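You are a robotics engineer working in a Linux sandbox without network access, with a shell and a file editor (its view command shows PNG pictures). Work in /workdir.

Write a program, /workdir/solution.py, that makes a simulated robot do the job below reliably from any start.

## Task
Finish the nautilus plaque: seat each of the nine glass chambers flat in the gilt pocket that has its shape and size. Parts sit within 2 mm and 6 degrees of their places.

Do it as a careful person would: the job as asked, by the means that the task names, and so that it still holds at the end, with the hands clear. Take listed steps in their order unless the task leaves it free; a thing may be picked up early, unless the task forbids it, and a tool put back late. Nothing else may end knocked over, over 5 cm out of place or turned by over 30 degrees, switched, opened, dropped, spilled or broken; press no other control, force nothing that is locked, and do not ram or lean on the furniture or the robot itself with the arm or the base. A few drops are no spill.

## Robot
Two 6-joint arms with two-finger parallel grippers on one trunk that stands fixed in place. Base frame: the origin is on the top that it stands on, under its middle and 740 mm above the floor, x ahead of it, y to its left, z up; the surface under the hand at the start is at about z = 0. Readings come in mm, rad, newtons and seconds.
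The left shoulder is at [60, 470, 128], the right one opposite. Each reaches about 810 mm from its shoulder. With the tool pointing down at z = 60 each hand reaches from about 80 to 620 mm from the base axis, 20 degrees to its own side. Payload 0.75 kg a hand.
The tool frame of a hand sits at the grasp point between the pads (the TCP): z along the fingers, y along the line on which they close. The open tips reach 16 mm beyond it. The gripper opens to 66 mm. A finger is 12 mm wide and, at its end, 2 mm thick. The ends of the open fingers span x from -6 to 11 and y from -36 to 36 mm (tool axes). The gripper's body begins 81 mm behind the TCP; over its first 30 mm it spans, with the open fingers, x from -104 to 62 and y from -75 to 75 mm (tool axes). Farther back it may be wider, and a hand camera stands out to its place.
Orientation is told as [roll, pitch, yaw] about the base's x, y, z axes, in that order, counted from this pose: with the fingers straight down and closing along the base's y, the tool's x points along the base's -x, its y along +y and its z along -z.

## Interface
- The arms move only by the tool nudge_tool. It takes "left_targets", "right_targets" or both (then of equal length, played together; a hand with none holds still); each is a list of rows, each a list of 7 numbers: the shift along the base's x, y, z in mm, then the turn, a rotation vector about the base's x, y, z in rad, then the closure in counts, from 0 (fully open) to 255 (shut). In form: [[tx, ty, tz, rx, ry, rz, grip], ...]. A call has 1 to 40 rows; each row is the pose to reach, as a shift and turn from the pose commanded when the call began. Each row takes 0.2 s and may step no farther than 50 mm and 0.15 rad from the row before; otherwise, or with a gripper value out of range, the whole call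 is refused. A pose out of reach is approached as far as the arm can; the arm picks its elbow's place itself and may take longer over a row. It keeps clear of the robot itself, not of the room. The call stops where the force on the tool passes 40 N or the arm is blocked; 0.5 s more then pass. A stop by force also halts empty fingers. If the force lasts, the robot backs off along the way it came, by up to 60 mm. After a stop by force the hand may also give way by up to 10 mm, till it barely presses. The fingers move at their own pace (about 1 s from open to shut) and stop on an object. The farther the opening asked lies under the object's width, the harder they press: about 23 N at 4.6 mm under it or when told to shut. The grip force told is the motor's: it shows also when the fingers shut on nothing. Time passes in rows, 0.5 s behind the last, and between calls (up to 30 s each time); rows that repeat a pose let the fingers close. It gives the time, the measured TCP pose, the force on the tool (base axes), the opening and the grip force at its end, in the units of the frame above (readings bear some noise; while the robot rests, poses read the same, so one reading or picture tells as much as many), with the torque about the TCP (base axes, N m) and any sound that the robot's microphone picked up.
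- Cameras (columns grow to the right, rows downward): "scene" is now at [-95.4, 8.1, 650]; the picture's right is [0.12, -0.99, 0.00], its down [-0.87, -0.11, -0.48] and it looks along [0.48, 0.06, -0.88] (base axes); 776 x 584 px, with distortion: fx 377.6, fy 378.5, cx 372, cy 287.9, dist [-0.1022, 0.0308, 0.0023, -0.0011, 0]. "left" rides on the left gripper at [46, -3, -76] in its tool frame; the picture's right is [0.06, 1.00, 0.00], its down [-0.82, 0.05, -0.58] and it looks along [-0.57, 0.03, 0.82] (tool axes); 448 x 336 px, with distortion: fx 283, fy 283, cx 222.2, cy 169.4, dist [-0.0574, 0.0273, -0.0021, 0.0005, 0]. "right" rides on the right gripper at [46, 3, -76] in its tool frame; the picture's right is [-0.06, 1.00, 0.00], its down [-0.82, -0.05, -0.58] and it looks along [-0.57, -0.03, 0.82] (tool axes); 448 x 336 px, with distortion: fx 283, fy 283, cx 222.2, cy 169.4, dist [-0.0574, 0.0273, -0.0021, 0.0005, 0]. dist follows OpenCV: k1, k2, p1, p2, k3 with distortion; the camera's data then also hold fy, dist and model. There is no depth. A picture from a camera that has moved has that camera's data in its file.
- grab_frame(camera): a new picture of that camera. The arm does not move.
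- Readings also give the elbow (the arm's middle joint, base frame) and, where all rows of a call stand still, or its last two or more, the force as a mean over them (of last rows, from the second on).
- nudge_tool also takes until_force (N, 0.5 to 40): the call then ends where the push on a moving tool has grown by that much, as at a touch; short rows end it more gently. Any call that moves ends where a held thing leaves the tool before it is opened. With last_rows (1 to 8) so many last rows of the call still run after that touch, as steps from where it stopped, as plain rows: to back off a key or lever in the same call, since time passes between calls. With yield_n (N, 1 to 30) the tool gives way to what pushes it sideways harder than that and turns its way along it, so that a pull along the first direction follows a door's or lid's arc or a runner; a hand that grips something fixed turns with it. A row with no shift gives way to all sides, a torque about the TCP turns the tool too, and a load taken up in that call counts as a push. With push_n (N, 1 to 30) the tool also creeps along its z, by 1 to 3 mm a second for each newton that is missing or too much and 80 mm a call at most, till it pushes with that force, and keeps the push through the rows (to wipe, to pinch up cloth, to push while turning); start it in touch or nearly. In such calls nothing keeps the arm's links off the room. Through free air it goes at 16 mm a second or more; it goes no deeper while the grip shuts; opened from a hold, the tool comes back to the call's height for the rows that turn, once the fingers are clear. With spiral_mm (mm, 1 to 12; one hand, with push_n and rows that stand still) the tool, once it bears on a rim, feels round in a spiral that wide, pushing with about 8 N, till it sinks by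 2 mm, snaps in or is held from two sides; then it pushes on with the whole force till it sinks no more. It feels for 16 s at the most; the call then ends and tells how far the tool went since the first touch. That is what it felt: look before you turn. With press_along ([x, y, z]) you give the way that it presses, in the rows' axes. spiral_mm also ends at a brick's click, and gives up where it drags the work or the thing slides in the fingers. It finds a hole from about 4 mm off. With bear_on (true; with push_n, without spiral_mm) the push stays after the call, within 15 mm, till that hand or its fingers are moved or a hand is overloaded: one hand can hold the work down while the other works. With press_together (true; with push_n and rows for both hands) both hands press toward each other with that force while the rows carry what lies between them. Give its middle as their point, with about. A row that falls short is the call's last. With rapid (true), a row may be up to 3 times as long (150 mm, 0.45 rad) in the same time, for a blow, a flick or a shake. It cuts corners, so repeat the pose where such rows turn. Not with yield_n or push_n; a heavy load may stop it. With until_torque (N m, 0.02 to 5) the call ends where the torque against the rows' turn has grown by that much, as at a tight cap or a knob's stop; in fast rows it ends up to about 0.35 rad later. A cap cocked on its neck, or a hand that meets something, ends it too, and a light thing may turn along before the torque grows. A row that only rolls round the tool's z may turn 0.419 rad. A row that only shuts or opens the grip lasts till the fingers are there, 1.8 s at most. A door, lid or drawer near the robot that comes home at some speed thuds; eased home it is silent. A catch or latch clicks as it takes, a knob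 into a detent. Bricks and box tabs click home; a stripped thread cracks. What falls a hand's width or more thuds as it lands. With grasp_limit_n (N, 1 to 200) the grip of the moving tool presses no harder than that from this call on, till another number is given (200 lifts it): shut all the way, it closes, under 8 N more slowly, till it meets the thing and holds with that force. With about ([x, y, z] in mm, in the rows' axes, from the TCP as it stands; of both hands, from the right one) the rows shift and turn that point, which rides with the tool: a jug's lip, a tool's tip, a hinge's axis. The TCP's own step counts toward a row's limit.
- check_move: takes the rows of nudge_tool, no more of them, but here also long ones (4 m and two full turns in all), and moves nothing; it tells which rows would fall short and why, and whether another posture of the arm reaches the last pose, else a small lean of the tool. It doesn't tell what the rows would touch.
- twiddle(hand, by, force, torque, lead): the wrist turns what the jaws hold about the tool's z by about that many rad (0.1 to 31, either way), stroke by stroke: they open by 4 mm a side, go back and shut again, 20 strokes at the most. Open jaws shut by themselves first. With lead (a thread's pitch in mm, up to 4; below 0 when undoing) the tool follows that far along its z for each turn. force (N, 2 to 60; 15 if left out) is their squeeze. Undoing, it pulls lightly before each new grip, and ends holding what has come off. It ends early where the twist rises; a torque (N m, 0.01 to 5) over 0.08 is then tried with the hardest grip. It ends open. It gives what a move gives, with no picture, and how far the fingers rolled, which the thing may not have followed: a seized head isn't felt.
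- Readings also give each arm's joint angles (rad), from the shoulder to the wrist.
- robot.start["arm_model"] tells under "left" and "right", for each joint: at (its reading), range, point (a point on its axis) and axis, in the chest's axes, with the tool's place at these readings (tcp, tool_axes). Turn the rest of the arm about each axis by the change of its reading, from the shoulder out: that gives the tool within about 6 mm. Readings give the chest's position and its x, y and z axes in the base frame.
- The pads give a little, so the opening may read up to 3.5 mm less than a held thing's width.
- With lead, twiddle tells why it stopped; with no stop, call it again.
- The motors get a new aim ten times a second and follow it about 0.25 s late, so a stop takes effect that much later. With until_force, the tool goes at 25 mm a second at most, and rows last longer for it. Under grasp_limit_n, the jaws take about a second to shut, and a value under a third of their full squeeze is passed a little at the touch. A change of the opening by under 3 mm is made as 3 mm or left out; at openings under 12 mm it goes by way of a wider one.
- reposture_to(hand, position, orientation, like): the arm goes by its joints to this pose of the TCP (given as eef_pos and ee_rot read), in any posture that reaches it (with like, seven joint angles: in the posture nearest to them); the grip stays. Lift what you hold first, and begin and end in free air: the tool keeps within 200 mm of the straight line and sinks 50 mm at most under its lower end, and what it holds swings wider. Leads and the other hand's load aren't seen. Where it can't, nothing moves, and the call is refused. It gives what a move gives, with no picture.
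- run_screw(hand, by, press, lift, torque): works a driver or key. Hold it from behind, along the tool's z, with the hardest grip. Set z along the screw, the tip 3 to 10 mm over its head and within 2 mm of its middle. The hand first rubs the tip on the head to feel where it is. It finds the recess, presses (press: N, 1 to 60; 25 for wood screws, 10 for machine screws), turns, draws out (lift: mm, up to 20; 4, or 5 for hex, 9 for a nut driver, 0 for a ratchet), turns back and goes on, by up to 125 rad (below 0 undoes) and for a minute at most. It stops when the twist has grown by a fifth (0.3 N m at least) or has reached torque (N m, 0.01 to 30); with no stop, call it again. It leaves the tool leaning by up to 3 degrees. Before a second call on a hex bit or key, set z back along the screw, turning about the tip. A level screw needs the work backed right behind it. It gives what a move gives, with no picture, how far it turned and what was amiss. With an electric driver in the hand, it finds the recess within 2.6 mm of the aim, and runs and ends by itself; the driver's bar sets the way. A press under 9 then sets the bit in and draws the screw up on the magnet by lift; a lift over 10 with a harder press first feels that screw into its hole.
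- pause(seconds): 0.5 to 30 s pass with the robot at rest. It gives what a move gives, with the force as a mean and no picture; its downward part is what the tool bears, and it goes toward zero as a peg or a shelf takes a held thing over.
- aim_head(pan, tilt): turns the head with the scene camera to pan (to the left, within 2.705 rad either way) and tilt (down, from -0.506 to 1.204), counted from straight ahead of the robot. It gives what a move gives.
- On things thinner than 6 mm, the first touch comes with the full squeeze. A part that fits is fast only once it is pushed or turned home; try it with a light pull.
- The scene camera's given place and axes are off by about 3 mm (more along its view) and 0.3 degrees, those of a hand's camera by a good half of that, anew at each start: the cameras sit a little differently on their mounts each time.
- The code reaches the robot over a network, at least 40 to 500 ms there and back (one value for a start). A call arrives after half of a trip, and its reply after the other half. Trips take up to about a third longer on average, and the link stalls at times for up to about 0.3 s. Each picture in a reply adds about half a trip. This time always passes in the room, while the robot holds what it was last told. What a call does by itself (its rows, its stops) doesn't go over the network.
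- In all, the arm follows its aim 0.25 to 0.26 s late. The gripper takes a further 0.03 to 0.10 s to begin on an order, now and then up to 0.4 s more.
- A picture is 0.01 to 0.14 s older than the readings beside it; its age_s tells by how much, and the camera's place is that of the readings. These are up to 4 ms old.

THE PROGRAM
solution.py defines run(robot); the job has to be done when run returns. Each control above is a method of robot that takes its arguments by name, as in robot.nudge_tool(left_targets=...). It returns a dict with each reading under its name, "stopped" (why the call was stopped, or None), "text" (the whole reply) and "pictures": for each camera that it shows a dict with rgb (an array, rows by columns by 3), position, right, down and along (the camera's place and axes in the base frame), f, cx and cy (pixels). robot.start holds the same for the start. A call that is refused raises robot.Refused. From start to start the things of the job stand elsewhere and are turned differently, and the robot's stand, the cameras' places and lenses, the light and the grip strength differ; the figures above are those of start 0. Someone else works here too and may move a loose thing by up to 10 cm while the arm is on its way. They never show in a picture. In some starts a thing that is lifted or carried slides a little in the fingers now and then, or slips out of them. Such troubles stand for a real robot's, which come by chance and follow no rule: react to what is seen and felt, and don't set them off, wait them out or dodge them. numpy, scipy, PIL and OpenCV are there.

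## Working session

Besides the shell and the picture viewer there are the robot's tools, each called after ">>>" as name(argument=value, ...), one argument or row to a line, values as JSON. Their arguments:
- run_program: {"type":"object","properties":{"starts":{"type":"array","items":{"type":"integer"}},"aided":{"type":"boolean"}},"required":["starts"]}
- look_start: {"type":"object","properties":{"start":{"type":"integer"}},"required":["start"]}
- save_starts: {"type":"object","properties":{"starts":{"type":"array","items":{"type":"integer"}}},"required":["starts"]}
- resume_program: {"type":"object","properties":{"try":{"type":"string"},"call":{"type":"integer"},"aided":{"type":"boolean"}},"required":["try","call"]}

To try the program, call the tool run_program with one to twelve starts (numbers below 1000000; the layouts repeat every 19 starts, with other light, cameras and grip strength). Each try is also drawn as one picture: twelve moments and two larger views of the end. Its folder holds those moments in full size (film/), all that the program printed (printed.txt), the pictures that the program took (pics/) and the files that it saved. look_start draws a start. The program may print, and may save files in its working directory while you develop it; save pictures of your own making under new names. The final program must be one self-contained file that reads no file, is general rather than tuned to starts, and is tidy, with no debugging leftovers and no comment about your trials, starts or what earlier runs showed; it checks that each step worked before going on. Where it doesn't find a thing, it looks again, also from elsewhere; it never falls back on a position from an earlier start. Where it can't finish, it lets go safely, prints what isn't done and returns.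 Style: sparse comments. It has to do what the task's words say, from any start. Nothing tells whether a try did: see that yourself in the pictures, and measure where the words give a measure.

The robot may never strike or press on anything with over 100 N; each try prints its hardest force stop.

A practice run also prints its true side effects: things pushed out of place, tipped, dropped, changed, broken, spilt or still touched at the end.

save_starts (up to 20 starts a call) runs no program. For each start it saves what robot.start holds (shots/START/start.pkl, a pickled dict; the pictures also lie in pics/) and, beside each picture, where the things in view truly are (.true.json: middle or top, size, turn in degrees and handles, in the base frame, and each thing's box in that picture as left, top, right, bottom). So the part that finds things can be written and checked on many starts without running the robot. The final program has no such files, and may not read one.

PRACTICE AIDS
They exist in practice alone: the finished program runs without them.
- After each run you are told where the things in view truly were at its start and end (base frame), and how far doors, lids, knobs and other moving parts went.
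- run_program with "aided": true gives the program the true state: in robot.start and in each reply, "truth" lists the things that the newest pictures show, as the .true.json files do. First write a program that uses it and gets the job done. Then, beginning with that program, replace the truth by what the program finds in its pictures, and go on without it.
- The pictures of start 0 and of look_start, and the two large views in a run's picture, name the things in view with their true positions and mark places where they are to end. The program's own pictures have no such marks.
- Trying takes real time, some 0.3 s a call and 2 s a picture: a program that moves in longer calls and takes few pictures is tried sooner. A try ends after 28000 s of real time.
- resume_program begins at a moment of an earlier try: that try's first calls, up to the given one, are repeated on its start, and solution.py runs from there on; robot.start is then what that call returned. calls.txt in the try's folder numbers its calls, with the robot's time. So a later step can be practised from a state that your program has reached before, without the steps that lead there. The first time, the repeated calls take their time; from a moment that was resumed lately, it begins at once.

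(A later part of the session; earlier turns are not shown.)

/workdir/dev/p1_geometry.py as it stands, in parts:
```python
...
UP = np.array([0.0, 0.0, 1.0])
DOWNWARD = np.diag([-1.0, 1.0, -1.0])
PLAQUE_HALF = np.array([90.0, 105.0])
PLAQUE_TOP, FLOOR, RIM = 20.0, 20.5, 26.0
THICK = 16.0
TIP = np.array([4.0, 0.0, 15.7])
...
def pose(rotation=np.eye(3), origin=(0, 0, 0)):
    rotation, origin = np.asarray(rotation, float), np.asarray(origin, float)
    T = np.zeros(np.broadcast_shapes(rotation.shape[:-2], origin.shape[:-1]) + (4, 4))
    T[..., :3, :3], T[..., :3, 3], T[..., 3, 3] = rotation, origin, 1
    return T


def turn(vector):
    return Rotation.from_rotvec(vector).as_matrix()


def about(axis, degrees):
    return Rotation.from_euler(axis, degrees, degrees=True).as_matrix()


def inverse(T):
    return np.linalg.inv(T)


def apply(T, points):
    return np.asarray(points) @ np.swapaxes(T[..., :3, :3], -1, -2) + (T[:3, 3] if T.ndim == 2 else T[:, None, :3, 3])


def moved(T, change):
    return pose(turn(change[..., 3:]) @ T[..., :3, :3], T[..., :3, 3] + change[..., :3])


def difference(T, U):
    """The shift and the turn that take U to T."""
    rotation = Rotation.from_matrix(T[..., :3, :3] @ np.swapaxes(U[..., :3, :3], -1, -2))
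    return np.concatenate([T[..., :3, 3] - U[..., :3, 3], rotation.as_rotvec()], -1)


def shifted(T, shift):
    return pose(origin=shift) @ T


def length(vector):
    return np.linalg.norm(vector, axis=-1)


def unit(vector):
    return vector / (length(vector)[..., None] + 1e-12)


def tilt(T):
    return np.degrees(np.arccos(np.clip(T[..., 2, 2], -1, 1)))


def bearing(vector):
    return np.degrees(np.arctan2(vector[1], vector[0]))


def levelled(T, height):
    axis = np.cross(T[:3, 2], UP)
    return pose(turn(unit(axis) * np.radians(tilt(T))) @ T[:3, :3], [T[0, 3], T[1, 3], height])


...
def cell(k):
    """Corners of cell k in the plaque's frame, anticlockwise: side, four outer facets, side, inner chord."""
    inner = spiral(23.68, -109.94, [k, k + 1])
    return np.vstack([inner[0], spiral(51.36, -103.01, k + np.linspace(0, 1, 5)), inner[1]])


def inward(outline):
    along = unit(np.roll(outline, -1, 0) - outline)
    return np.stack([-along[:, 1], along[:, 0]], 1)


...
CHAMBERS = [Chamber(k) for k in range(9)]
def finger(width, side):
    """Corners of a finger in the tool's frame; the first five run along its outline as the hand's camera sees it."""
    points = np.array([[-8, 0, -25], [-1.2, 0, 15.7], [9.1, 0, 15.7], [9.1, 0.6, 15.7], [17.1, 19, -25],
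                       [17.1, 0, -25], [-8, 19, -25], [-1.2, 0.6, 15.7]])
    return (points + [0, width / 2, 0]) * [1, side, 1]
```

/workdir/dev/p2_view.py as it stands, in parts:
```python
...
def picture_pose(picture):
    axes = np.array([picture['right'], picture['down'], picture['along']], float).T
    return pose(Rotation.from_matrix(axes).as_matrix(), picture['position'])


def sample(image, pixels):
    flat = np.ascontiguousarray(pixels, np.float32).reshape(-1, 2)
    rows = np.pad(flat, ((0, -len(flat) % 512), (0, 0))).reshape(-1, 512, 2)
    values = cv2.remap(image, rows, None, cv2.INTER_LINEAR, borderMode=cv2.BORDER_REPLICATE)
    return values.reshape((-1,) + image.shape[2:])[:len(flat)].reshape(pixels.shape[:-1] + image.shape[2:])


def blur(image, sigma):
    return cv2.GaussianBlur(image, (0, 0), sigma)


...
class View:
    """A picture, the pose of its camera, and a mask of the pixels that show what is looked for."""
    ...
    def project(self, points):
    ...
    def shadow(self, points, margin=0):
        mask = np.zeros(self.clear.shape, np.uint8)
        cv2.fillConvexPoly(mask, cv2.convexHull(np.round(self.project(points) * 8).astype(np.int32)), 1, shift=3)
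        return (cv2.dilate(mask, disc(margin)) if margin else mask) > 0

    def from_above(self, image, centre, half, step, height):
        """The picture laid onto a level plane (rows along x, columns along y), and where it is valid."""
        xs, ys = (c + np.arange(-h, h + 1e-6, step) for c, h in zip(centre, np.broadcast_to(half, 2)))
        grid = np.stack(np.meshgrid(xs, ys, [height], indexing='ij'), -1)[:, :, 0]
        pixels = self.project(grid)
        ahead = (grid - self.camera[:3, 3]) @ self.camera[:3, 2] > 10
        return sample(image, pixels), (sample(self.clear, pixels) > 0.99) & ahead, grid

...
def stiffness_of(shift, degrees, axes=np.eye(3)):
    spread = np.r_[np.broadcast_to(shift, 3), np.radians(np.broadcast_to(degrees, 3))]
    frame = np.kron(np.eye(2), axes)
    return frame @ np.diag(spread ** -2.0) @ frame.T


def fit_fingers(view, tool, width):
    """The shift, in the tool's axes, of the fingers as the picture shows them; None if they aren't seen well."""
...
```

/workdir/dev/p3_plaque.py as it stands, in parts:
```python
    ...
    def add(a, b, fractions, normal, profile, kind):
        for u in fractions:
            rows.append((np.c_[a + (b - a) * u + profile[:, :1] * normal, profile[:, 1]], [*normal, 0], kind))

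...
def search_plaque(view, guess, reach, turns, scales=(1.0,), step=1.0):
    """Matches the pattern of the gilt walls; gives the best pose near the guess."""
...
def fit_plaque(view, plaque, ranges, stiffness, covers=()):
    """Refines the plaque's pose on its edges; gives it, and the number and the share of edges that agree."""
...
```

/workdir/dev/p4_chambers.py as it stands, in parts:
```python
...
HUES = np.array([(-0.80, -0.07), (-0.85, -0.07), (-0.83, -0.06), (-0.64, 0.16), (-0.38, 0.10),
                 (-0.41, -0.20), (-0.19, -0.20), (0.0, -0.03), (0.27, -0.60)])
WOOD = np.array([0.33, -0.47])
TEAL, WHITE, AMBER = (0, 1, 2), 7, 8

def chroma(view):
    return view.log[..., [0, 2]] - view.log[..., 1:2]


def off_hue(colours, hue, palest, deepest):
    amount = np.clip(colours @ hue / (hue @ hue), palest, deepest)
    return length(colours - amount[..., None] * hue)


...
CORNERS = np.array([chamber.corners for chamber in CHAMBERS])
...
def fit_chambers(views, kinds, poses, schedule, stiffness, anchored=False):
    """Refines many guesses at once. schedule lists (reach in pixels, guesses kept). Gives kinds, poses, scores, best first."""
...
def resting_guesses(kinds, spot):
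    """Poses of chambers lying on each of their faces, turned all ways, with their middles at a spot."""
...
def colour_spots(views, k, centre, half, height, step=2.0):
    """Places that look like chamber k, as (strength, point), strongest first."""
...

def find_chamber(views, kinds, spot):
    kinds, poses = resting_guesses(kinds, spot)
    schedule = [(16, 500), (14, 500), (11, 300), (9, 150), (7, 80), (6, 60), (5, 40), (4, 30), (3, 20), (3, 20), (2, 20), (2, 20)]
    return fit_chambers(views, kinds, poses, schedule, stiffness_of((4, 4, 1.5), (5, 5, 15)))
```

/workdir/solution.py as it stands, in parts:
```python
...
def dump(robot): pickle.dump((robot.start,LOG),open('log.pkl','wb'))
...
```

```bash
cd /workdir/dev && cat > p5_arm.py <<'E'
# ---------------------------------------------------------------- the arms

JOINTS = [0, 1, 3, 4, 5, 6]
PLAY = np.array([3, 15, 6, 2, 3, 2.5]) * 1e-3  # how far each joint trails its command through friction, rad
USABLE = np.array([(-2.9, 2.9), (-1.5, 1.15), (0.5, 2.95), (-1.6, 1.6), (0.25, 2.15), (-2.98, 2.98)])
OPEN = 66.0


class Trouble(Exception):
    pass


class Arm:
    """One arm. Poses are true ones: the joint offsets and the camera's mount are found by calibrate."""

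    def __init__(self, robot, side):
        self.robot, self.side = robot, side
        start = robot.start
        model = start['arm_model'][side]
        chest = pose(np.array(start['chest axes']).T, start['chest position'])
        self.at = np.array(model['at'])[JOINTS]
        self.points = apply(chest, np.array(model['point'])[JOINTS])
        self.axes = unit(np.array(model['axis'])[JOINTS] @ chest[:3, :3].T)
        self.rest = chest @ pose(Rotation.from_matrix(np.array(model['tool_axes']).T).as_matrix(), model['tcp'])
        self.shoulder = self.points[1]
        self.offsets, self.shift, self.lag = np.zeros(6), np.zeros(3), np.zeros(6)
        self.grip, self.holding = 0, False
        self.read(start)
        self.mount = inverse(self.tool) @ picture_pose(start['pictures'][side])

    def forward(self, joints):
        rotation, origin, axes, points = np.eye(3), np.zeros(3), [], []
        for axis, point, step in zip(self.axes, self.points, turn(self.axes * (joints - self.at)[:, None])):
            axes.append(rotation @ axis)
            points.append(rotation @ point + origin)
            origin = origin + rotation @ (point - step @ point)
            rotation = rotation @ step
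        T = pose(rotation, origin) @ self.rest
        return T, np.vstack([np.cross(axes, T[:3, 3] - points).T, np.transpose(axes)])

    def read(self, reply):
        """Takes a reply's readings. The position is read more finely than the joints, so it refines them."""
        joints = np.array(reply[self.side + '_joint angles'])[JOINTS]
        T, jacobian = self.forward(joints)
        self.joints = joints + np.linalg.pinv(jacobian[:3], 1e-2) @ (reply[self.side + '_eef_pos'] - T[:3, 3])
        self.width = reply[self.side + '_width']

    def tool_at(self, joints):
        return shifted(self.forward(joints + self.offsets)[0], self.shift)

    @property
    def tool(self):
        return self.tool_at(self.joints)

    def solve(self, target, joints):
        for _ in range(40):
            T, jacobian = self.forward(joints + self.offsets)
            step = np.linalg.lstsq(jacobian, difference(target, shifted(T, self.shift)), rcond=None)[0]
            joints = joints + step * min(1, 0.4 / (abs(step).max() + 1e-12))
            if abs(step).max() < 1e-5:
                return joints
        return None

    def joints_for(self, target):
        """Joint readings that put the tool at target in the usual posture, or None."""
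        seed = np.array([self.at[0], 0, 1.7, 0, 1.4, 0])
        swing = bearing(target[:3, 3] - self.shoulder) - bearing(self.tool_at(seed)[:3, 3] - self.shoulder)
        seed[0] += np.radians((swing + 180) % 360 - 180) * self.axes[0, 2]
        roll = self.tool_at(seed)[:3, :3].T @ target[:3, :3]
        seed[5] = np.arctan2(roll[1, 0] - roll[0, 1], roll[0, 0] + roll[1, 1]) * (self.axes[5] @ self.rest[:3, 2])
        joints = self.solve(target, seed)
        if joints is None:
            return None
        joints[5] = (joints[5] + np.pi) % (2 * np.pi) - np.pi
        return joints if ((joints > USABLE[:, 0]) & (joints < USABLE[:, 1])).all() else None

    def rows(self, commands):
        now = self.forward(self.joints + self.lag)[0]
        return [[*map(float, difference(self.forward(command)[0], now)), self.grip] for command in commands]

    def reaches(self, *targets):
        """Whether the arm gets to each target, clear of the robot itself."""
        goals = [self.joints_for(target) for target in targets]
        if any(goal is None for goal in goals):
            return False
        for goal in goals:
            path = np.linspace(self.joints, goal, int(abs(goal - self.joints).max() / 0.7) + 2)[1:]
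            reply = self.robot.check_move(**{self.side + '_targets': self.rows(path)})
            if any('fall short' in key for key in reply):
                return False
        return True

    def send(self, commands, **options):
        """Plays joint commands; tells whether they ran to their end."""
        reply = self.robot.nudge_tool(**{self.side + '_targets': self.rows(commands)}, **options)
        self.read(reply)
        self.lag = np.zeros(6) if reply['stopped'] else np.clip(commands[-1] - self.joints, -1.3 * PLAY, 1.3 * PLAY)
        if self.holding and self.width < self.holding - 5:
            self.holding = False
            raise Trouble('it slipped out of the fingers')
        return not reply['stopped']

    def line(self, target, pace=40.0, **options):
        """Goes straight to target at up to pace mm a row, leading each joint by its friction."""
        start, goal = self.joints, self.joints_for(target)
        if goal is None:
            raise Trouble('a pose is out of reach')
        origin = self.tool[:3, 3]
        count = int(1.6 * max(length(target[:3, 3] - origin) / pace, abs(goal - start)[3:].sum() / 0.125,
                              (abs(goal - start)[3:].sum() + abs(goal - start)[0]) / 0.14)) + 2
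        commands, before, lag = [], start, self.lag
        for u in (1 - np.cos(np.linspace(0, np.pi, count + 1)[1:])) / 2:
            between = start + (goal - start) * u
            joints = self.solve(pose(self.tool_at(between)[:3, :3], origin + (target[:3, 3] - origin) * u), between)
            joints = between if joints is None else joints
            bound = np.maximum(0.75 * PLAY, abs(lag))
            lag = np.clip(lag + 4 * (joints - before), np.where(lag < 0, -bound, -0.75 * PLAY), np.where(lag > 0, bound, 0.75 * PLAY))
            commands.append(joints + lag)
            before = joints
        commands.append(commands[-1])
        while commands:
            swept = np.cumsum(abs(np.diff([self.joints] + commands, axis=0))[:, [0, 3, 4, 5]].sum(1))
            count = min(40, int(np.searchsorted(swept, 2.8)))
            if not self.send(self.spaced(commands[:count]), **options):
                return False
            commands = commands[count:]
        return True

    def spaced(self, commands):
        """The commands with more put between them where a row would step too far."""
        spaced, before = [], self.joints + self.lag
        for command in commands:
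            step = difference(self.forward(command)[0], self.forward(before)[0])
            spaced += list(np.linspace(before, command, int(max(length(step[:3]) / 47, length(step[3:]) / 0.143)) + 2)[1:])
            before = command
        return spaced[:39] + spaced[39:][-1:]

    def go(self, target, pace=40.0):
        if not self.line(target, pace):
            raise Trouble('the arm was stopped on its way')

    def settle(self, target, wrist_only=False, tolerance=0.5, steps=5):
        """Creeps onto target. The wrist alone corrects sideways without undoing the lead of the heavy joints."""
        for _ in range(steps):
            error = difference(target, self.tool)
            if length(error[:2]) < tolerance and length(error[3:]) < 0.015 + 0.015 * wrist_only and abs(error[5]) < 0.012 \
                    and (wrist_only or abs(error[2]) < 2 * tolerance):
                return
            jacobian = self.forward(self.joints + self.offsets)[1]
            if wrist_only:
                weights = np.array([1, 1, 0.1, 10, 10, 60])
                change = np.r_[0, 0, 0, np.linalg.lstsq(jacobian[:, 3:] * weights[:, None], error * weights, rcond=None)[0]]
            else:
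                change = np.linalg.solve(jacobian, error)
            moving = abs(change) > np.array([0.7, 1, 1, 1.2, 1.2, 2]) * 1e-3
            way = np.sign(change)
            command = self.joints + np.where(moving, change + way * np.maximum(0.8 * PLAY, self.lag * way), self.lag * (1 if wrist_only else 0.6))
            self.send(self.spaced([(self.joints + self.lag + command) / 2, command, command]))

    def open_to(self, width):
        self.holding = False
        self.grip = int(round(255 * np.clip(1 - width / OPEN, 0, 1)))
        self.read(self.robot.nudge_tool(**{self.side + '_targets': [[0, 0, 0, 0, 0, 0, self.grip]] * 2}))

    def look(self):
        reply = self.robot.grab_frame(camera=self.side)
        self.read(reply)
        return self.view_of(reply['pictures'][self.side], self.joints)

    def view_of(self, picture, joints):
        tool = self.tool_at(joints)
        view = View(picture, tool @ self.mount)
        for side in (1, -1):
            corners = finger(self.width, side)
            wide = np.vstack([corners, corners[[0, 4]] + 0.4 * (corners[[0, 4]] - corners[[1, 3]])])
            view.clear[view.shadow(apply(tool, wide), 2)] = 0
        view.clear[160:][ndimage.binary_opening(view.rgb[160:].max(2) < 45, iterations=4)] = 0
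        return view

    def calibrate(self, sightings, plaque):
        """Fits the joint offsets to sightings (joints, plaque's pose in the camera's frame) of the plaque."""
        def misses(x):
            self.offsets, self.shift = x[:6], x[6:9]
            self.mount = mount @ pose(turn(x[9:12]), x[12:])
            seen = [difference(self.tool_at(joints) @ self.mount @ relative, plaque) for joints, relative in sightings]
            return np.r_[np.ravel(np.array(seen) / [0.35, 0.35, 0.35, 0.004, 0.004, 0.003]),
                         x / [0.025, 0.015, 0.015, 0.04, 0.04, 0.07, 8, 8, 1, 0.003, 0.003, 0.003, 0.3, 0.3, 0.3]]

        mount = self.mount
        fit = least_squares(misses, np.r_[self.offsets, self.shift, np.zeros(6)], x_scale='jac')
        return abs(misses(fit.x)[:-15]).max()


E
cat > p6_job.py <<'E'
# ---------------------------------------------------------------- the job

FAMILIES = [(0, 1, 2)] * 3 + [(3, 4)] * 2 + [(5, 6)] * 2 + [(7,), (8,)]
LIGHTNESS = [-0.27, -0.14, 0.16, 0.10, 0.30, 0.29, 0.36, 0.34, 0.0]  # log(green) against the table's
CRUISE = 52.0  # height of the lowest point of hand and load on the way
BODY = np.array([(x, y, -81) for x in np.linspace(-104, 62, 6) for y in np.linspace(-75, 75, 6)], float)
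WORK_CENTRE, WORK_HALF = np.array([270.0, 0.0]), np.array([220.0, 470.0])


def upright(heading, origin):
    """The tool pointing down, with its camera looking towards heading."""
    return pose(about('z', heading) @ DOWNWARD, origin)


def hand_points(width):
    corners = np.array([finger(width, side) for side in (1, -1)])
    tips, roots = corners[:, [1, 2, 3, 7]], corners[:, [0, 5, 4, 6]]
    return np.concatenate([tips + (roots - tips) * u for u in (0, 0.12, 0.25, 0.5, 1)]).reshape(-1, 3)


def within(outline, points, margin):
    normals = inward(outline)
    return (points[:, :2] @ normals.T > (outline * normals).sum(1) - margin).all(1)


class Job:
    def __init__(self, robot):
        self.robot = robot
        self.arms = [Arm(robot, side) for side in ('left', 'right')]
        self.plaque = None
        self.scene = None
        self.spots = {}
        self.known = {}
        self.seated = set()

    # ---- getting about

    def travel(self, arm, target, load=np.empty((0, 3))):
        """Up, across and down to target. load holds the corners of what is carried, in the tool's frame."""
        for other in self.arms:
            if other is not arm:
                self.park(other)
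        points = np.vstack([hand_points(arm.width), BODY, load])

        def raised(T):
            return shifted(T, UP * max(0, CRUISE - apply(T, points)[:, 2].min()))

        if raised(arm.tool)[2, 3] > arm.tool[2, 3] + 4:
            arm.go(raised(arm.tool), 20)
        arm.go(raised(target), 30 if arm.holding else 40)
        if raised(target)[2, 3] > target[2, 3] + 0.5:
            arm.go(target, 15)

    def park(self, arm):
        target = upright(0, arm.shoulder * [1, 1, 0] + [290, 0, 190])
        if length(arm.tool[:3, 3] - target[:3, 3]) > 40:
            if arm.tool[2, 3] < 90:
                arm.go(shifted(arm.tool, UP * (95 - arm.tool[2, 3])), 20)
            arm.go(target)

    def look_at(self, arm, spot, swing=0.0, height=80.0, slant=32.0):
        """A view of spot, slant degrees off the vertical, from about swing degrees off the shoulder's side."""
        outward = bearing(spot - arm.shoulder)
        ahead = (height + 76 - spot[2]) * np.tan(np.radians(slant)) - 46
        for extra in (0, 30, 60, 90, 120):
            heading = outward + swing + np.copysign(extra, swing)
            target = upright(heading, [*(spot[:2] + about('z', heading)[:2, 0] * ahead), height])
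            if arm.reaches(target):
                self.travel(arm, target)
                return arm.look()
        raise Trouble('no view of the place can be reached')

    def ground(self, points, without):
        """The height of the plaque and of the other chambers under points."""
        local = apply(inverse(self.plaque), points)
        height = np.where((abs(local[:, :2]) < PLAQUE_HALF + 1).all(1), PLAQUE_TOP, 0.0)
        for k, chamber in enumerate(CHAMBERS):
            height[within(cell(k), local, 0.5)] = RIM
        for k, chamber in enumerate(CHAMBERS):
            if k != without and (k in self.seated or k in self.known):
                corners = apply(self.plaque @ chamber.seat if k in self.seated else self.known[k], chamber.corners)
                outline = cv2.convexHull(corners[:, :2].astype(np.float32))[:, 0].astype(float)
                height = np.maximum(height, within(outline, points, 1) * corners[:, 2].max())
        return height

    def clearance(self, tool, width, k):
        """How far the fingers and the gripper's body stay above the things around chamber k."""
        fingers, body = apply(tool, hand_points(width)), apply(tool, BODY)
        under_body = self.ground(body, k)
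        for spots in self.spots.values():
            for spot in spots[:1]:
                under_body = np.maximum(under_body, 32.0 * (length(body[:, :2] - spot[:2]) < 40))
        return min((fingers[:, 2] - self.ground(fingers, k)).min(), (body[:, 2] - np.maximum(under_body, 8)).min() - 3)

    # ---- finding things

    def survey(self, pan=None):
        """Finds the plaque and likely places of the chambers with the head's camera."""
        for arm in self.arms:
            self.park(arm)
        if pan is not None:
            self.robot.aim_head(pan=pan, tilt=1.1)
        picture = self.robot.grab_frame(camera='scene')['pictures']['scene']
        view = self.scene = View(picture, picture_pose(picture))
        rough = search_plaque(view, pose(origin=[*WORK_CENTRE, 0]), np.array([160, 300]), np.arange(-180, 180, 4), step=2.0)
        plaque = search_plaque(view, rough, 8, np.arange(-4, 4.1), step=1.0)
        if self.plaque is None:
            self.plaque = plaque
        table, valid, _ = view.from_above(view.log, WORK_CENTRE, WORK_HALF, 6.0, 0.0)
        level = np.median(table[valid][:, 1])
        smooth = blur(view.log, 1.0)
        for k in range(9):
            ranked = []
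            for strength, spot in colour_spots([view], k, WORK_CENTRE, WORK_HALF, 18.0):
                red, green, blue = sample(smooth, view.project(spot[None]))[0]
                miss = length(np.array([red - green, blue - green, green - level]) - [*HUES[k], LIGHTNESS[k]])
                ranked.append((miss - 2 * min(strength, 0.3) + 0.6 * self.on_plaque(spot, 4), spot))
            self.spots[k] = [spot for cost, spot in sorted(ranked, key=lambda entry: entry[0]) if cost < 0.8]
        return plaque

    def on_plaque(self, spot, margin=0.0):
        return bool((abs(apply(inverse(self.plaque), spot)[:2]) < PLAQUE_HALF + margin).all())

    def calibrate(self, arm):
        """Learns where the arm and its camera truly are from views of the plaque."""
        centre, sightings = self.plaque[:3, 3], []
        outward = bearing(centre - arm.shoulder)
        for swing, height, lean in ((0, 135, 0), (-95, 105, 0), (95, 105, 0), (30, 85, -15), (-40, 150, 10), (60, 135, 0), (-60, 120, 0)):
            heading = outward + swing
            near = min(length(centre - arm.shoulder) - 15, 520)
            origin = arm.shoulder + about('z', outward)[:, 0] * near + about('z', heading)[:, 0] * 20 * (swing != 0)
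            target = upright(heading, [*origin[:2], height]) @ pose(about('y', lean))
            if not arm.reaches(target):
                continue
            self.travel(arm, target)
            view = arm.look()
            if not sightings:
                shift = fit_fingers(view, arm.tool, arm.width)
                if shift is not None:
                    arm.mount = shifted(arm.mount, -shift)
                    view.camera = arm.tool @ arm.mount
            guess = search_plaque(view, self.plaque, 40, np.arange(-12, 13, 2), np.arange(0.88, 1.13, 0.04))
            seen, count, share = fit_plaque(view, guess, (8, 6, 5, 4, 3, 2, 2), stiffness_of(30, 10))
            if count > 100 and share > 0.65:
                sightings.append((arm.joints, inverse(view.camera) @ seen))
                if arm.calibrate(sightings, self.plaque) > 4:
                    return False
                if len(sightings) == 4:
                    return True
        return False

    def covers(self, extra=()):
        return [apply(self.plaque @ CHAMBERS[k].seat, CHAMBERS[k].corners) for k in self.seated] + list(extra)

    def track_plaque(self, view, guess, extra=(), ranges=(6, 4, 3, 2, 2)):
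        """The plaque's pose as this view shows it, or None."""
        known, self.plaque = self.plaque, guess
        seen, count, share = fit_plaque(view, guess, ranges, stiffness_of((4, 4, 1), (0.3, 0.3, 2)), self.covers(extra))
        good = count >= 25 and share > 0.6
        self.plaque = levelled(seen, 0) if good else known
        return seen if good else None

    def refind_plaque(self, arm, load=np.empty((0, 3))):
        """Looks for the plaque from above, then with the head's camera."""
        for attempt in range(3):
            guess = self.survey(0.25 * (attempt - 1)) if attempt else self.plaque
            centre = guess[:3, 3]
            outward = bearing(centre - arm.shoulder)
            origin = arm.shoulder + about('z', outward)[:, 0] * min(length(centre - arm.shoulder) - 25, 520)
            self.travel(arm, upright(outward, [*origin[:2], 150]), load)
            view = arm.look()
            extra = [apply(arm.tool, load)] if len(load) else []
            for points in extra:
                view.clear[view.shadow(points, 6)] = 0
            for found in (guess, search_plaque(view, guess, 120, np.arange(-36, 37, 2))):
                if self.track_plaque(view, found, ranges=(8, 6, 4, 3, 2, 2)) is not None:
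                    return
        raise Trouble('the plaque is not to be seen')

    def arm_for(self, k, spot):
        seat = (self.plaque @ CHAMBERS[k].seat)[:3, 3]

        def effort(arm):
            to_spot, to_seat = (length((point - arm.shoulder)[:2]) for point in (spot, seat))
            return to_spot + 1000 * (to_spot > 565) + 400 * (to_seat > 575)

        return min(self.arms, key=effort)

    def examine(self, arm, k, spot):
        """Finds a chamber of k's colour near spot; gives its number and pose, or None."""
        spot = np.array([*spot[:2], 32.0 if self.on_plaque(spot) else 15.0])
        views = []
        for swing in (-40, 40, 110, -110):
            view = self.look_at(arm, spot, swing, spot[2] + 68)
            for points in self.covers():
                view.clear[view.shadow(points, -0)] = 0
            views.append(view)
            near = [point for _, point in colour_spots(views, k, spot[:2], 60, spot[2]) if length(point - spot) < 36]
            if not near and len(views) == 1 and not self.on_plaque(spot, 20):
                return None
            spot = near[0] if near else spot
            if len(views) > 1:
                for chosen in (views, views[-2:]) if len(views) > 2 else (views,):
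                    found = identify(chosen, [j for j in FAMILIES[k] if j not in self.seated], spot)
                    if found:
                        return found
        return None

    def places(self, k):
        """Where to look for chamber k: where it was seen, where the head sees it, then all over the table."""
        if k in self.known:
            yield self.known.pop(k)[:3, 3]
        elif self.spots.get(k):
            yield from self.spots[k][:len(FAMILIES[k])]
        for pan in (0.0, 0.3 if k % 2 == 0 else -0.3):
            self.survey(pan)
            yield from self.spots[k][:len(FAMILIES[k]) + 2]
        for arm in self.arms:
            for x, y in ((130, 0.6), (250, 0.75), (400, 0.7), (400, 0.3), (250, 0.4), (250, 0.05), (130, 0.25)):
                try:
                    view = self.look_at(arm, np.array([x, y * arm.shoulder[1], 15]), 0, 170, 24)
                except Trouble:
                    continue
                for strength, spot in colour_spots([view], k, view.camera[:2, 3], 240, 18.0)[:2]:
                    if strength > 0.2:
                        yield spot

    def locate(self, k):
        tried = []
        for spot in self.places(k):
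            taken = [T[:3, 3] for j, T in self.known.items()] + [(self.plaque @ CHAMBERS[j].seat)[:3, 3] for j in self.seated]
            if any(length((spot - other)[:2]) < 14 for other in taken) or sum(length((spot - other)[:2]) < 20 for other in tried) > 1:
                continue
            tried.append(spot)
            arm = self.arm_for(k, spot)
            try:
                found = self.examine(arm, k, spot)
            except Trouble:
                continue
            if found:
                self.known[found[0]] = found[1]
                if found[0] == k:
                    return arm, found[1]
        raise Trouble('it is not to be found')

    # ---- handling

    def seat_pose(self, k, plaque=None):
        return (self.plaque if plaque is None else plaque) @ CHAMBERS[k].seat

    def grips(self, k, chamber):
        """Ways to take a chamber, as (cost, tool's pose in the chamber's frame, width gripped)."""
        shape, slope = CHAMBERS[k], tilt(chamber)
        down = -chamber[2, :3]
        to_tip = pose(origin=-TIP)
        if 55 < slope < 125:
            sink = unit(down * [1, 1, 0])
            bottom, top = (shape.corners @ sink).max(), (shape.corners @ sink).min()
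            for cost, height in ((0, 10), (1, 13)):
                tip = shape.middle + sink * (max(bottom - height, top + 9) - shape.middle @ sink)
                for across in (UP, -UP):
                    yield cost, pose(np.c_[np.cross(across, sink), across, sink], tip) @ to_tip, THICK
            return
        flipped = slope >= 125
        low = apply(chamber, shape.corners)[:, 2].min() < 3 and (slope < 6 or slope > 174)
        tip = np.array([0, 0, (9.2 if low else 7.8) - THICK / 2]) * (-1 if flipped else 1)
        for preference, heading in ((0, 0), (1, 180)):
            square = about('z', heading) @ (np.eye(3) if flipped else DOWNWARD)
            if flipped:
                for lean in (35, 20):
                    yield (35 - lean) / 5, pose(about('y', -lean) @ square, tip) @ to_tip, shape.width
                continue
            axis = unit(np.cross(square[:, 2], down))
            for share in (0, 0.3, 0.6, 1) if slope > 6 else (0,):
                yield preference + share * slope / 3, pose(turn(axis * np.radians(slope) * share) @ square, tip) @ to_tip, shape.width

    def choose_grip(self, arm, k, chamber):
        options = []
        for cost, grip, width in self.grips(k, chamber):
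            if tilt(chamber) < 55 and arm.joints_for(self.seat_pose(k) @ grip) is None:
                cost += 8
            for spare in (12, 8, 5):
                room = self.clearance(chamber @ grip, width + spare, k)
                options.append((cost + (12 - spare) / 4 + 3 * max(0, 1 - room), len(options), grip, width, spare))
        for cost, _, grip, width, spare in sorted(options):
            if cost < 45 and arm.reaches(chamber @ grip @ pose(origin=-32 * UP), chamber @ grip):
                return grip, width, spare
        raise Trouble('it cannot be gripped where it lies')

    def recheck(self, view, k, chamber, reach):
        """The chamber's pose refined in a close view; raises Trouble if it is no longer there."""
        for points in self.covers():
            view.clear[view.shadow(points)] = 0
        _, poses, scores = fit_chambers([view], [k], chamber[None], [(r, 1) for r in (reach, 6, 4, 3, 2, 2)],
                                        stiffness_of((3, 3, 0.3), (0.3, 0.3, 3)), anchored=True)
        if scores[0] < 0.42:
            raise Trouble('it is no longer where it was')
        return poses[0]

    def pick(self, arm, k, chamber):
        """Grips and lifts chamber k; gives its pose in the tool's frame."""
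        grip, width, spare = self.choose_grip(arm, k, chamber)
        self.travel(arm, chamber @ grip @ pose(origin=-32 * UP))
        chamber = self.recheck(arm.look(), k, chamber, 10)
        arm.open_to(width + spare)
        above = chamber @ grip @ pose(origin=-17 * UP)
        arm.go(above, 8)
        arm.settle(above, tolerance=0.8)
        arm.line(chamber @ grip, 5, until_force=14)
        arm.settle(chamber @ grip, tolerance=0.9, steps=2)
        chamber = self.known[k] = self.recheck(arm.look(), k, chamber, 8)
        miss = difference(inverse(chamber) @ arm.tool @ pose(origin=TIP), grip @ pose(origin=TIP))
        if abs(miss[:3] @ grip[:3, 2]) > 3.5 or length(miss[:3]) > 5:
            raise Trouble('the fingers did not get round it')
        arm.open_to(0)
        if not width - 5 < arm.width < width + 3:
            raise Trouble('the grip has the wrong width')
        arm.holding = arm.width
        held = squared(inverse(arm.tool) @ chamber)
        arm.go(shifted(arm.tool, UP * 30), 12)
        return self.in_hand(arm, arm.look(), k, held)

    def in_hand(self, arm, view, k, held):
        """The pose of the held chamber in the tool's frame, as the view shows it."""
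        tool = arm.tool
        axes = tool[:3, :3]
        changes = np.array([[x, 0, z, 0, pitch, 0] for x in (0, -4, 4, -9, 9) for z in (0, -3, 4) for pitch in (0, -0.25, 0.25)], float)
        _, steady, steady_score = fit_chambers([view], [k], (tool @ held)[None], [(r, 1) for r in (5, 4, 3, 2, 2)],
                                               stiffness_of((1, 1, 0.5), (0.7, 0.7, 2), axes), anchored=True)
        _, slid, slid_score = fit_chambers([view], [k] * len(changes), tool @ moved(held, changes),
                                           [(9, 45), (7, 25), (5, 12), (4, 8), (3, 6), (2, 6), (2, 6)],
                                           stiffness_of((5, 1, 3), (2, 12, 4), axes), anchored=True)
        found, score = (slid[0], slid_score[0]) if slid_score[0] > steady_score[0] + 0.05 else (steady[0], steady_score[0])
        self.known[k] = found
        if score < 0.35:
            raise Trouble('it is not seen in the fingers')
        return inverse(tool) @ found

    def fits_seat(self, arm, k, held):
        """Whether the chamber, held like this, can be put right down into its pocket."""
        tool = self.seat_pose(k) @ inverse(held)
        return (tool[2, 2] < -0.93 and self.clearance(tool, arm.width, k) > -2
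                and arm.reaches(shifted(tool, UP * 32), tool))

    def insert(self, arm, k, held):
        shape = CHAMBERS[k]

        def goal(height):
            return shifted(self.seat_pose(k, plaque), UP * (height - FLOOR)) @ inverse(held)

        def observe():
            view = arm.look()
            now = self.in_hand(arm, view, k, held)
            return now, self.track_plaque(view, plaque, [apply(arm.tool @ now, shape.corners)])

        plaque = self.plaque
        for attempt in range(4):
            self.travel(arm, goal(CRUISE), apply(held, shape.corners))
            held, seen = observe()
            if seen is None:
                self.refind_plaque(arm, apply(held, shape.corners))
            plaque = self.plaque if seen is None else seen
            if not self.fits_seat(arm, k, held):
                break
            if seen is None:
                continue
            arm.go(goal(41), 8)
            arm.settle(goal(41), tolerance=0.8)
            arm.go(goal(RIM + 4), 5)
            for _ in range(3):
                held, seen = observe()
                plaque = plaque if seen is None else seen
                error = difference(goal(RIM + 4), arm.tool)
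                if length(error[:2]) < 0.6 and abs(error[5]) < 0.02 or length(error[:2]) > 4:
                    break
                arm.settle(goal(RIM + 4), wrist_only=True, tolerance=0.35, steps=3)
            if length(error[:2]) > 4:
                continue
            arm.line(shifted(arm.tool, UP * (goal(FLOOR - 1.5)[2, 3] - arm.tool[2, 3])), 3, until_force=14)
            held, seen = observe()
            plaque = plaque if seen is None else seen
            heights = apply(inverse(plaque) @ arm.tool @ held, shape.corners[:7])[:, 2]
            if heights.mean() < FLOOR + 2.5 and heights.max() < RIM - 1.2:
                self.release(arm, 9)
                return True
        self.set_down(arm, k, held)
        return False

    def release(self, arm, spare):
        arm.open_to(arm.width + spare)
        arm.go(arm.tool @ pose(origin=-24 * UP), 6)

    def free_spots(self, k):
        """Bare, level places on the table, with the room around each."""
        self.survey()
        colours, valid, grid = self.scene.from_above(blur(chroma(self.scene), 1), WORK_CENTRE + [30, 0], WORK_HALF + 50, 4.0, 0.0)
        lightness = self.scene.from_above(blur(self.scene.log[..., 1], 1), WORK_CENTRE + [30, 0], WORK_HALF + 50, 4.0, 0.0)[0]
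        woody = valid & (off_hue(colours, WOOD, 0.8, 1.5) < 0.12)
        table = np.median(colours[woody], 0)
        bare = valid & (length(colours - table) < 0.13) & (abs(lightness - np.median(lightness[woody])) < 0.5)
        room = ndimage.distance_transform_edt(np.pad(bare, 1))[1:-1, 1:-1] * 4
        chosen = room[::4, ::4] > CHAMBERS[k].radius + 6
        return grid[::4, ::4][chosen], room[::4, ::4][chosen]

    def set_down(self, arm, k, held):
        """Puts the held chamber on a bare place, as nearly right way up as the hand can turn it."""
        shape = CHAMBERS[k]
        load = apply(held, shape.corners)
        upside_down = held[2, 2] > 0.5
        face = held[:3, :3] @ (shape.normals[0] if upside_down else -UP)
        wanted = np.degrees(np.arccos(np.clip(face[2], -1, 1)))
        lean = min(wanted, 48 if abs(face[1]) > 0.7 or face[0] > 0 else 35)
        tilted = DOWNWARD @ turn(-unit(np.cross(UP, face)) * np.radians(lean))
        spots, room = self.free_spots(k)
        seat = self.seat_pose(k)[:3, 3]
        taker = min(self.arms, key=lambda other: length(seat - other.shoulder))
        taker = arm if length((seat - arm.shoulder)[:2]) < 560 else taker
        reach = np.array([length((spots - other.shoulder)[:, :2]) for other in (arm, taker)])
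        costs = (np.maximum(reach.max(0) - 480, 0) / 2 + np.maximum(300 - reach.min(0), 0) - np.minimum(room, 70)
                 + length(spots - [250, 0, 0]) / 20)
        for spot in spots[np.argsort(costs)[:40]]:
            for swing in (0, 45, -45, 90, -90, 135, -135):
                rotation = about('z', bearing(spot - arm.shoulder) + swing) @ tilted
                corners = load @ rotation.T
                target = pose(rotation, spot - [*corners.mean(0)[:2], corners[:, 2].min()])
                back = unit(target[:3, 2] * [-1, -1, 0]) * 30 * (wanted - lean > 25)
                if min(self.clearance(shifted(target, way), arm.width + 6, k) for way in (0 * UP, back)) > 1 \
                        and arm.reaches(shifted(target, UP * CRUISE), target, shifted(target, back)):
                    self.travel(arm, shifted(target, UP * 14), load)
                    arm.settle(shifted(target, UP * 14), tolerance=1.5, steps=2)
                    arm.line(shifted(target, -UP), 4, until_force=14)
                    self.known[k] = arm.tool @ held
                    if back.any():
                        arm.open_to(arm.width + 6)
                        arm.go(shifted(arm.tool, back + 2 * UP), 5)
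                    else:
                        self.release(arm, 12)
                    return
        raise Trouble('there is no room to put it down')

    def let_go(self, arm):
        """Lowers whatever the hand holds until it rests, opens, and draws back."""
        if arm.holding:
            try:
                arm.line(shifted(arm.tool, UP * (20 - arm.tool[2, 3])), 5, until_force=12)
            except Trouble:
                pass
            arm.open_to(arm.width + 10)
        elif arm.grip == 255 and arm.width > 8:
            arm.open_to(arm.width + 10)
        if arm.tool[2, 3] < 70:
            arm.line(shifted(arm.tool, UP * (75 - arm.tool[2, 3])), 8)
        arm.open_to(OPEN)

    def is_seated(self, k, chamber, plaque=None):
        shape = CHAMBERS[k]
        miss = difference(chamber @ pose(origin=shape.middle), self.seat_pose(k, plaque) @ pose(origin=shape.middle))
        return length(miss[:2]) < 2 and miss[2] < 1.8 and tilt(chamber) < 4.5 and abs(miss[5]) < np.radians(5)

    def inspect(self, arm, kinds):
        """Looks at pockets from two sides; gives the chambers that lie seated in them."""
        spot = np.mean([self.seat_pose(k)[:3, 3] for k in kinds], 0)
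        views = []
        for swing in (-45, 45):
            view = self.look_at(arm, spot, swing, 95)
            self.seated |= set(kinds)
            seen = self.track_plaque(view, self.plaque)
            self.seated -= set(kinds)
            if seen is None:
                return set()
            views.append((view, seen))
        for view, seen in views:
            view.camera = self.plaque @ inverse(seen) @ view.camera
        good = set()
        for k in kinds:
            chamber, score = fit_seated([view for view, _ in views], k, self.seat_pose(k))
            if score > 0.4 and self.is_seated(k, chamber):
                good.add(k)
        return good

    def seat(self, k):
        for attempt in range(8):
            arm = None
            try:
                arm, chamber = self.locate(k)
                held = self.pick(arm, k, chamber)
                if not self.fits_seat(arm, k, held):
                    self.set_down(arm, k, held)
                elif self.insert(arm, k, held):
                    self.let_go(arm)
                    if self.inspect(arm, [k]):
                        self.seated.add(k)
                        self.known.pop(k, None)
                        return
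            except (Trouble, self.robot.Refused) as trouble:
                print(f'chamber {k + 1}: {trouble}')
                if arm is None:
                    return
            self.let_go(arm)

    def prepare(self):
        for arm in self.arms:
            arm.open_to(OPEN)
        for pan in (None, 0.0, 0.3, -0.3):
            self.plaque = None
            self.survey(pan)
            if all(self.calibrate(arm) for arm in self.arms):
                return
        raise Trouble('the plaque is not to be seen')

    def work(self):
        self.prepare()
        for k in range(9):
            self.seat(k)


def run(robot):
    job = Job(robot)
    try:
        job.work()
    except (Trouble, robot.Refused) as trouble:
        print(f'stopped: {trouble}')
    for arm in job.arms:
        job.let_go(arm)
        job.park(arm)
    missing = [k + 1 for k in range(9) if k not in job.seated]
    print(f'not seated, counted from the smallest: {missing}' if missing else 'all nine chambers are seated')
E
python - <<'E'
s=open('/workdir/dev/p4_chambers.py').read()
s=s[:s.index('def find_chamber')]+'''def identify(views, kinds, spot):
    """The number and pose of the chamber that the views show near spot, or None if they leave doubt."""
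    kinds, poses = resting_guesses(kinds, spot)
    schedule = [(16, 500), (14, 500), (11, 300), (9, 150), (7, 80), (6, 60), (5, 40), (4, 30), (3, 20), (3, 20), (2, 20), (2, 20)]
    kinds, poses, scores = fit_chambers(views, kinds, poses, schedule, stiffness_of((4, 4, 1.5), (5, 5, 15)))
    scores = scores - 0.05 * np.maximum(-2 - apply(poses, CORNERS[kinds])[..., 2].min(1), 0)
    best = scores.argmax()
    k, chamber = int(kinds[best]), poses[best]
    apart = difference(poses, chamber)
    rivals = scores[(kinds != k) | (length(apart[:, :3]) > 6) | (length(apart[:, 3:]) > 0.35)]
    if scores[best] < 0.52 or (rivals > scores[best] - 0.04).any():
        return None
    if tilt(chamber) < 7:
        _, flat, score = fit_chambers(views, [k], levelled(chamber, chamber[2, 3])[None], [(3, 1), (2, 1), (2, 1)],
                                      stiffness_of(3, (0.01, 0.01, 5)))
        chamber = flat[0] if score[0] > scores[best] - 0.05 else chamber
    return k, chamber


def fit_seated(views, k, seat):
    """The pose and score of chamber k at its pocket, whether it lies in it or rides on the rim."""
    changes = np.array([[0, 0, 0, 0, 0, 0], [0, 0, 5, 0, 0, 0]]
                       + [[2 * x, 2 * y, 3, 0.2 * y, -0.2 * x, 0] for x, y in ((1, 0), (0, 1), (-1, 0), (0, -1))], float)
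    schedule = [(r, 6) for r in (5, 4, 3, 2, 2)]
    _, free, free_score = fit_chambers(views, [k] * 6, moved(seat, changes), schedule, stiffness_of(2, 5))
    _, flat, flat_score = fit_chambers(views, [k], seat[None], schedule, stiffness_of((1, 1, 0.1), (0.1, 0.1, 2)), anchored=True)
    return (flat[0], flat_score[0]) if flat_score[0] > free_score[0] - 0.06 else (free[0], free_score[0])


def squared(held):
    """A gripped chamber's pose in the tool's frame once the jaws have centred and squared it."""
    axis = held[:3, abs(held[1, :3]).argmax()]
    twist = np.cross(axis, [0, np.sign(axis[1]), 0])
    return pose(turn(unit(twist) * np.arcsin(min(length(twist), 1))) @ held[:3, :3], held[:3, 3] * [1, 0, 1])


'''
s=s.replace("TEAL, WHITE, AMBER = (0, 1, 2), 7, 8","WHITE, AMBER = 7, 8")
open('/workdir/dev/p4_chambers.py','w').write(s)
E
cat > p9_debug.py <<'E'


import pickle, traceback, time
np.set_printoptions(suppress=True, linewidth=200, precision=2)
LOG, TXT, CTX = [], [], dict(n=0, t=0, truth=None, k=None)
def say(*a): TXT.append(f"[{CTX['n']} {CTX['t']:.0f}s] " + ' '.join(str(x) for x in a))
class Spy:
    def __init__(s, r): s.r = r; s.start = r.start; s.Refused = r.Refused
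    def __getattr__(s, name):
        def call(**kw):
            try: reply = getattr(s.r, name)(**kw)
            except s.r.Refused as e: say('REFUSED', name, e); raise
            CTX['n'] += 1; CTX['t'] = reply.get('time_s', CTX['t'])
            if name == 'grab_frame': CTX['truth'] = reply.get('truth')
            if reply.get('stopped'): say('  stopped', name, reply['stopped'], kw.get('until_force'))
            if name == 'check_move' and 'fall short' in reply['text']: say('  check', reply['text'][:160])
            for line in reply.get('text', '').splitlines():
                if 'sound' in line or 'fell short' in line: say('  TEXT', line[:200])
            if name == 'nudge_tool': CTX['force'] = {x: reply[x + '_force'] for x in ('left', 'right')}
            return reply
        return call
_vinit = View.__init__
def vinit(s, picture, camera):
    _vinit(s, picture, camera); s.id = len(PICS); PICS.append(dict(pic=picture, n=CTX['n'], truth=CTX['truth']))
PICS = []; View.__init__ = vinit
def pack(v): return (v.id, v.camera.copy(), np.packbits(v.clear > 0))
def wrap(owner, name, after):
    f = getattr(owner, name) if not isinstance(owner, dict) else owner[name]
    def g(*a, **kw):
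        try: r = f(*a, **kw)
        except Trouble as e: say(name, 'TROUBLE', e); raise
        after(r, *a, **kw); return r
    if isinstance(owner, dict): owner[name] = g
    else: setattr(owner, name, g)
def deg(d): return np.r_[d[:3], np.degrees(d[3:])]
def a_fit(r, views, kinds, poses, schedule, stiffness, anchored=False):
    import sys
    LOG.append(dict(kind=sys._getframe(2).f_code.co_name, n=CTX['n'], views=[pack(v) for v in views], k=int(r[0][0]), pose=r[1][0], score=r[2][0], prior=poses[0], many=len(poses)))
    CTX.setdefault('scores', []).append(round(float(r[2][0]), 2))
def scores(): return CTX.pop('scores', [])
wrap(globals(), 'fit_chambers', a_fit)
def a_pl(r, view, plaque, ranges, stiffness, covers=()):
    LOG.append(dict(kind='plaque', n=CTX['n'], views=[pack(view)], pose=r[0], prior=plaque, covers=covers, score=r[2], count=r[1]))
    say('   plaque pic', view.id, r[1], round(r[2], 2), deg(difference(r[0], plaque)))
wrap(globals(), 'fit_plaque', a_pl)
def a_id(r, views, kinds, spot):
    LOG.append(dict(kind='identify_call', n=CTX['n'], views=[pack(v) for v in views], kinds=kinds, spot=spot, result=r))
    say(' identify pics', [v.id for v in views], kinds, scores(), None if r is None else (r[0], r[1][:3, 3], round(float(tilt(r[1])), 1), 'low', round(float(apply(r[1], CORNERS[r[0]])[:, 2].min()), 1)))
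wrap(globals(), 'identify', a_id)
wrap(globals(), 'fit_seated', lambda r, views, k, seat: say(' seated?', k, [v.id for v in views], scores(), deg(difference(r[0], seat))))
wrap(Arm, 'calibrate', lambda r, s, *a: say(' cal', s.side, round(r, 1), np.degrees(s.offsets), s.shift))
wrap(Arm, 'settle', lambda r, s, target, **kw: say('   settled', kw.get('wrist_only', ''), deg(difference(s.tool, target))))
wrap(Arm, 'line', lambda r, s, target, pace=40, **kw: (kw or not r or length(difference(s.tool, target)[:3]) > 4) and say('   line', r, deg(difference(s.tool, target)), CTX['force'][s.side]))
wrap(Arm, 'open_to', lambda r, s, w: w == 0 and say('  shut', s.width))
wrap(Job, 'recheck', lambda r, s, view, k, c, reach: say('  recheck pic', view.id, scores(), deg(difference(r, c))))
wrap(Job, 'in_hand', lambda r, s, arm, view, k, held: say('  in_hand pic', view.id, scores(), deg(difference(r, held)), 'at', r[:3, 3] - TIP, 'vs seat', deg(difference(arm.tool @ r, s.seat_pose(k))), arm.width))
wrap(Job, 'choose_grip', lambda r, s, arm, k, c: say(' grip', arm.side, k, r[0][:3, 0], round(r[1], 1), r[2]))
wrap(Job, 'fits_seat', lambda r, s, *a: r or say(' does not fit seat'))
wrap(Job, 'survey', lambda r, s, *a: say('survey', r[:2, 3], round(bearing(r[:3, 0])), {k: [p[:2].round().tolist() for p in v[:3]] for k, v in s.spots.items() if k not in s.seated}))
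wrap(Job, 'examine', lambda r, s, arm, k, spot: r or say(' examine failed', k, spot))
for name in ('pick', 'insert', 'set_down', 'refind_plaque', 'inspect'):
    wrap(Job, name, lambda r, s, *a, name=name: say(name.upper(), r if name in ('insert', 'inspect') else ''))
wrap(Job, 'seat', lambda r, s, k: say('=========== done with', k, k in s.seated))
_run = run
def run(robot):
    t0 = time.time()
    try: _run(Spy(robot))
    except Exception: say(traceback.format_exc()); print(traceback.format_exc()[-600:])
    finally:
        open('trace.txt', 'w').write('\n'.join(TXT) + '\n')
        pickle.dump((PICS, LOG), open('log.pkl', 'wb'))
        print('calls', CTX['n'], 'pics', len(PICS), 'sim', round(CTX['t']), 'real', round(time.time() - t0))
E
cat > build.sh <<'E'
#!/bin/bash
cd /workdir/dev
cat p1_geometry.py p2_view.py p3_plaque.py p4_chambers.py p5_arm.py p6_job.py > lib.py
if [ "$1" == "final" ]; then cp lib.py ../solution.py; else cat lib.py p9_debug.py > ../solution.py; fi
python -c "import sys; sys.path.insert(0,'/workdir'); import solution"
E
chmod +x build.sh && ./build.sh && cat > t_arm.py <<'E'
from lib import *
import pickle,time
np.set_printoptions(suppress=True,linewidth=200,precision=2)
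class R: start=pickle.load(open('/workdir/shots/2/start.pkl','rb'))
for side,sg in (('left',1),('right',-1)):
    a=Arm(R,side);t=time.time()
    for h in (0,-60,100,170,-150):
        T=upright(h*sg,[250,50*sg,50])@pose(about('x',20));q=a.joints_for(T);print(q if q is None else (np.degrees(q),abs(difference(a.tool_at(q),T)).max().round(4)))
    print(time.time()-t,a.mount[:3,3],a.shoulder)
E
python t_arm.py
```

```text
(array([ 61.59,  17.2 , 104.91,  14.4 ,  41.07,  52.06]), np.float64(0.0))
(array([ 57.14,  27.01,  88.82,  21.8 ,  66.84, -12.04]), np.float64(0.0))
None
(array([  69.92,   38.19,   69.16,   -9.91,   90.11, -118.63]), np.float64(0.0))
(array([ 64.93,  40.41,  65.11,   1.64,  94.41, -85.28]), np.float64(0.0))
0.007383584976196289 [ 47.37  -1.74 -76.43] [ 59.9 469.9 128.1]
(array([68.72, 39.37, 67.02, -7.09, 92.35, 69.56]), np.float64(0.0))
(array([ 73.92,  29.39,  84.75, -20.41,  72.03,  21.29]), np.float64(0.0))
(array([ 57.77,  31.14,  81.71,  19.09,  75.74, 151.59]), np.float64(0.0))
(array([  60.23,   18.3 ,  103.18,   18.2 ,   44.34, -141.3 ]), np.float64(0.0))
(array([ 66.65,  16.19, 106.5 ,  -3.8 ,  37.5 , -80.78]), np.float64(0.0))
0.007763385772705078 [ 46.7    2.72 -75.87] [  59.9 -470.1  128.1]
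```

>>> run_program(
  starts=[19],
  aided=true,
)

```text
start 19: the program ran to its end; ended at 18 s after 8 calls; force stops 0; side effects: none; picture: runs/010_start19/film.png
truly, at the start (base frame, mm): teal glass chamber middle [178.0, 152.0, 16.0], turned -155.0 degrees; teal glass chamber middle [255.0, -231.0, 16.0], turned 27.0 degrees; teal glass chamber middle [247.0, 202.0, 16.0], turned -149.0 degrees; blue glass chamber middle [181.0, -234.0, 16.0], turned 43.0 degrees; blue glass chamber middle [186.0, 302.0, 16.0], turned -177.0 degrees; green glass chamber middle [310.0, -310.0, 16.0], turned 72.0 degrees; green glass chamber middle [324.0, 173.0, 16.0], turned 37.0 degrees; white glass chamber middle [197.0, -337.0, 16.0], turned 179.0 degrees; brown glass chamber middle [331.0, 343.0, 16.0], turned 132.0 degrees; nautilus plaque middle [248.0, -5.0, 13.0], turned -90.0 degrees; left glass chamber board middle [248.0, 245.0, 4.0], turned -90.0 degrees; right glass chamber board middle [248.0, -255.0, 4.0], turned -90.0 degrees
truly, at the end (base frame, mm): teal glass chamber middle [178.0, 152.0, 16.0], turned -155.0 degrees; teal glass chamber middle [255.0, -231.0, 16.0], turned 27.0 degrees; teal glass chamber middle [247.0, 202.0, 16.0], turned -149.0 degrees; blue glass chamber middle [181.0, -234.0, 16.0], turned 43.0 degrees; blue glass chamber middle [186.0, 302.0, 16.0], turned -177.0 degrees; green glass chamber middle [310.0, -310.0, 16.0], turned 72.0 degrees; green glass chamber middle [324.0, 173.0, 16.0], turned 37.0 degrees; white glass chamber middle [197.0, -337.0, 16.0], turned 179.0 degrees; brown glass chamber middle [331.0, 343.0, 16.0], turned 132.0 degrees; nautilus plaque middle [248.0, -5.0,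 13.0], turned -90.0 degrees; right glass chamber board middle [248.0, -255.0, 4.0], turned -90.0 degrees; left glass chamber board middle [248.0, 245.0, 4.0], turned -90.0 degrees
ne 1211, in prepare
    if all(self.calibrate(arm) for arm in self.arms):
       ~~~^^^^^^^^^^^^^^^^^^^^^^^^^^^^^^^^^^^^^^^^^^
  File "solution.py", line 1211, in <genexpr>
    if all(self.calibrate(arm) for arm in self.arms):
           ~~~~~~~~~~~~~~^^^^^
  File "solution.py", line 840, in calibrate
    view = arm.look()
  File "solution.py", line 678, in look
    self.read(reply)
    ~~~~~~~~~^^^^^^^
  File "solution.py", line 554, in read
    joints = np.array(reply[self.side + '_joint angles'])[JOINTS]
                      ~~~~~^^^^^^^^^^^^^^^^^^^^^^^^^^^^^
KeyError: 'left_joint angles'

calls 8 pics 1 sim 18 real 10
```

```bash
cd /workdir/dev && python - <<'E'
s=open('p5_arm.py').read()
s=s.replace("""        reply = self.robot.grab_frame(camera=self.side)
        self.read(reply)
        return self.view_of(reply['pictures'][self.side], self.joints)

    def view_of(self, picture, joints):
        tool = self.tool_at(joints)
        view = View(picture, tool @ self.mount)
""","""        tool = self.tool
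        view = View(self.robot.grab_frame(camera=self.side)['pictures'][self.side], tool @ self.mount)
""")
open('p5_arm.py','w').write(s)
s=open('p9_debug.py').read()
s=s.replace("_run = run","""wrap(Arm, 'look', lambda r, s: PICS[-1].update(side=s.side, read=s.forward(s.joints)[0], tool=s.tool, width=s.width, joints=s.joints))
_run = run""")
open('p9_debug.py','w').write(s)
E
./build.sh; wc -l p*.py
```

```text
  131 p1_geometry.py
  132 p2_view.py
   85 p3_plaque.py
  163 p4_chambers.py
  188 p5_arm.py
  527 p6_job.py
   73 p9_debug.py
 1299 total
```

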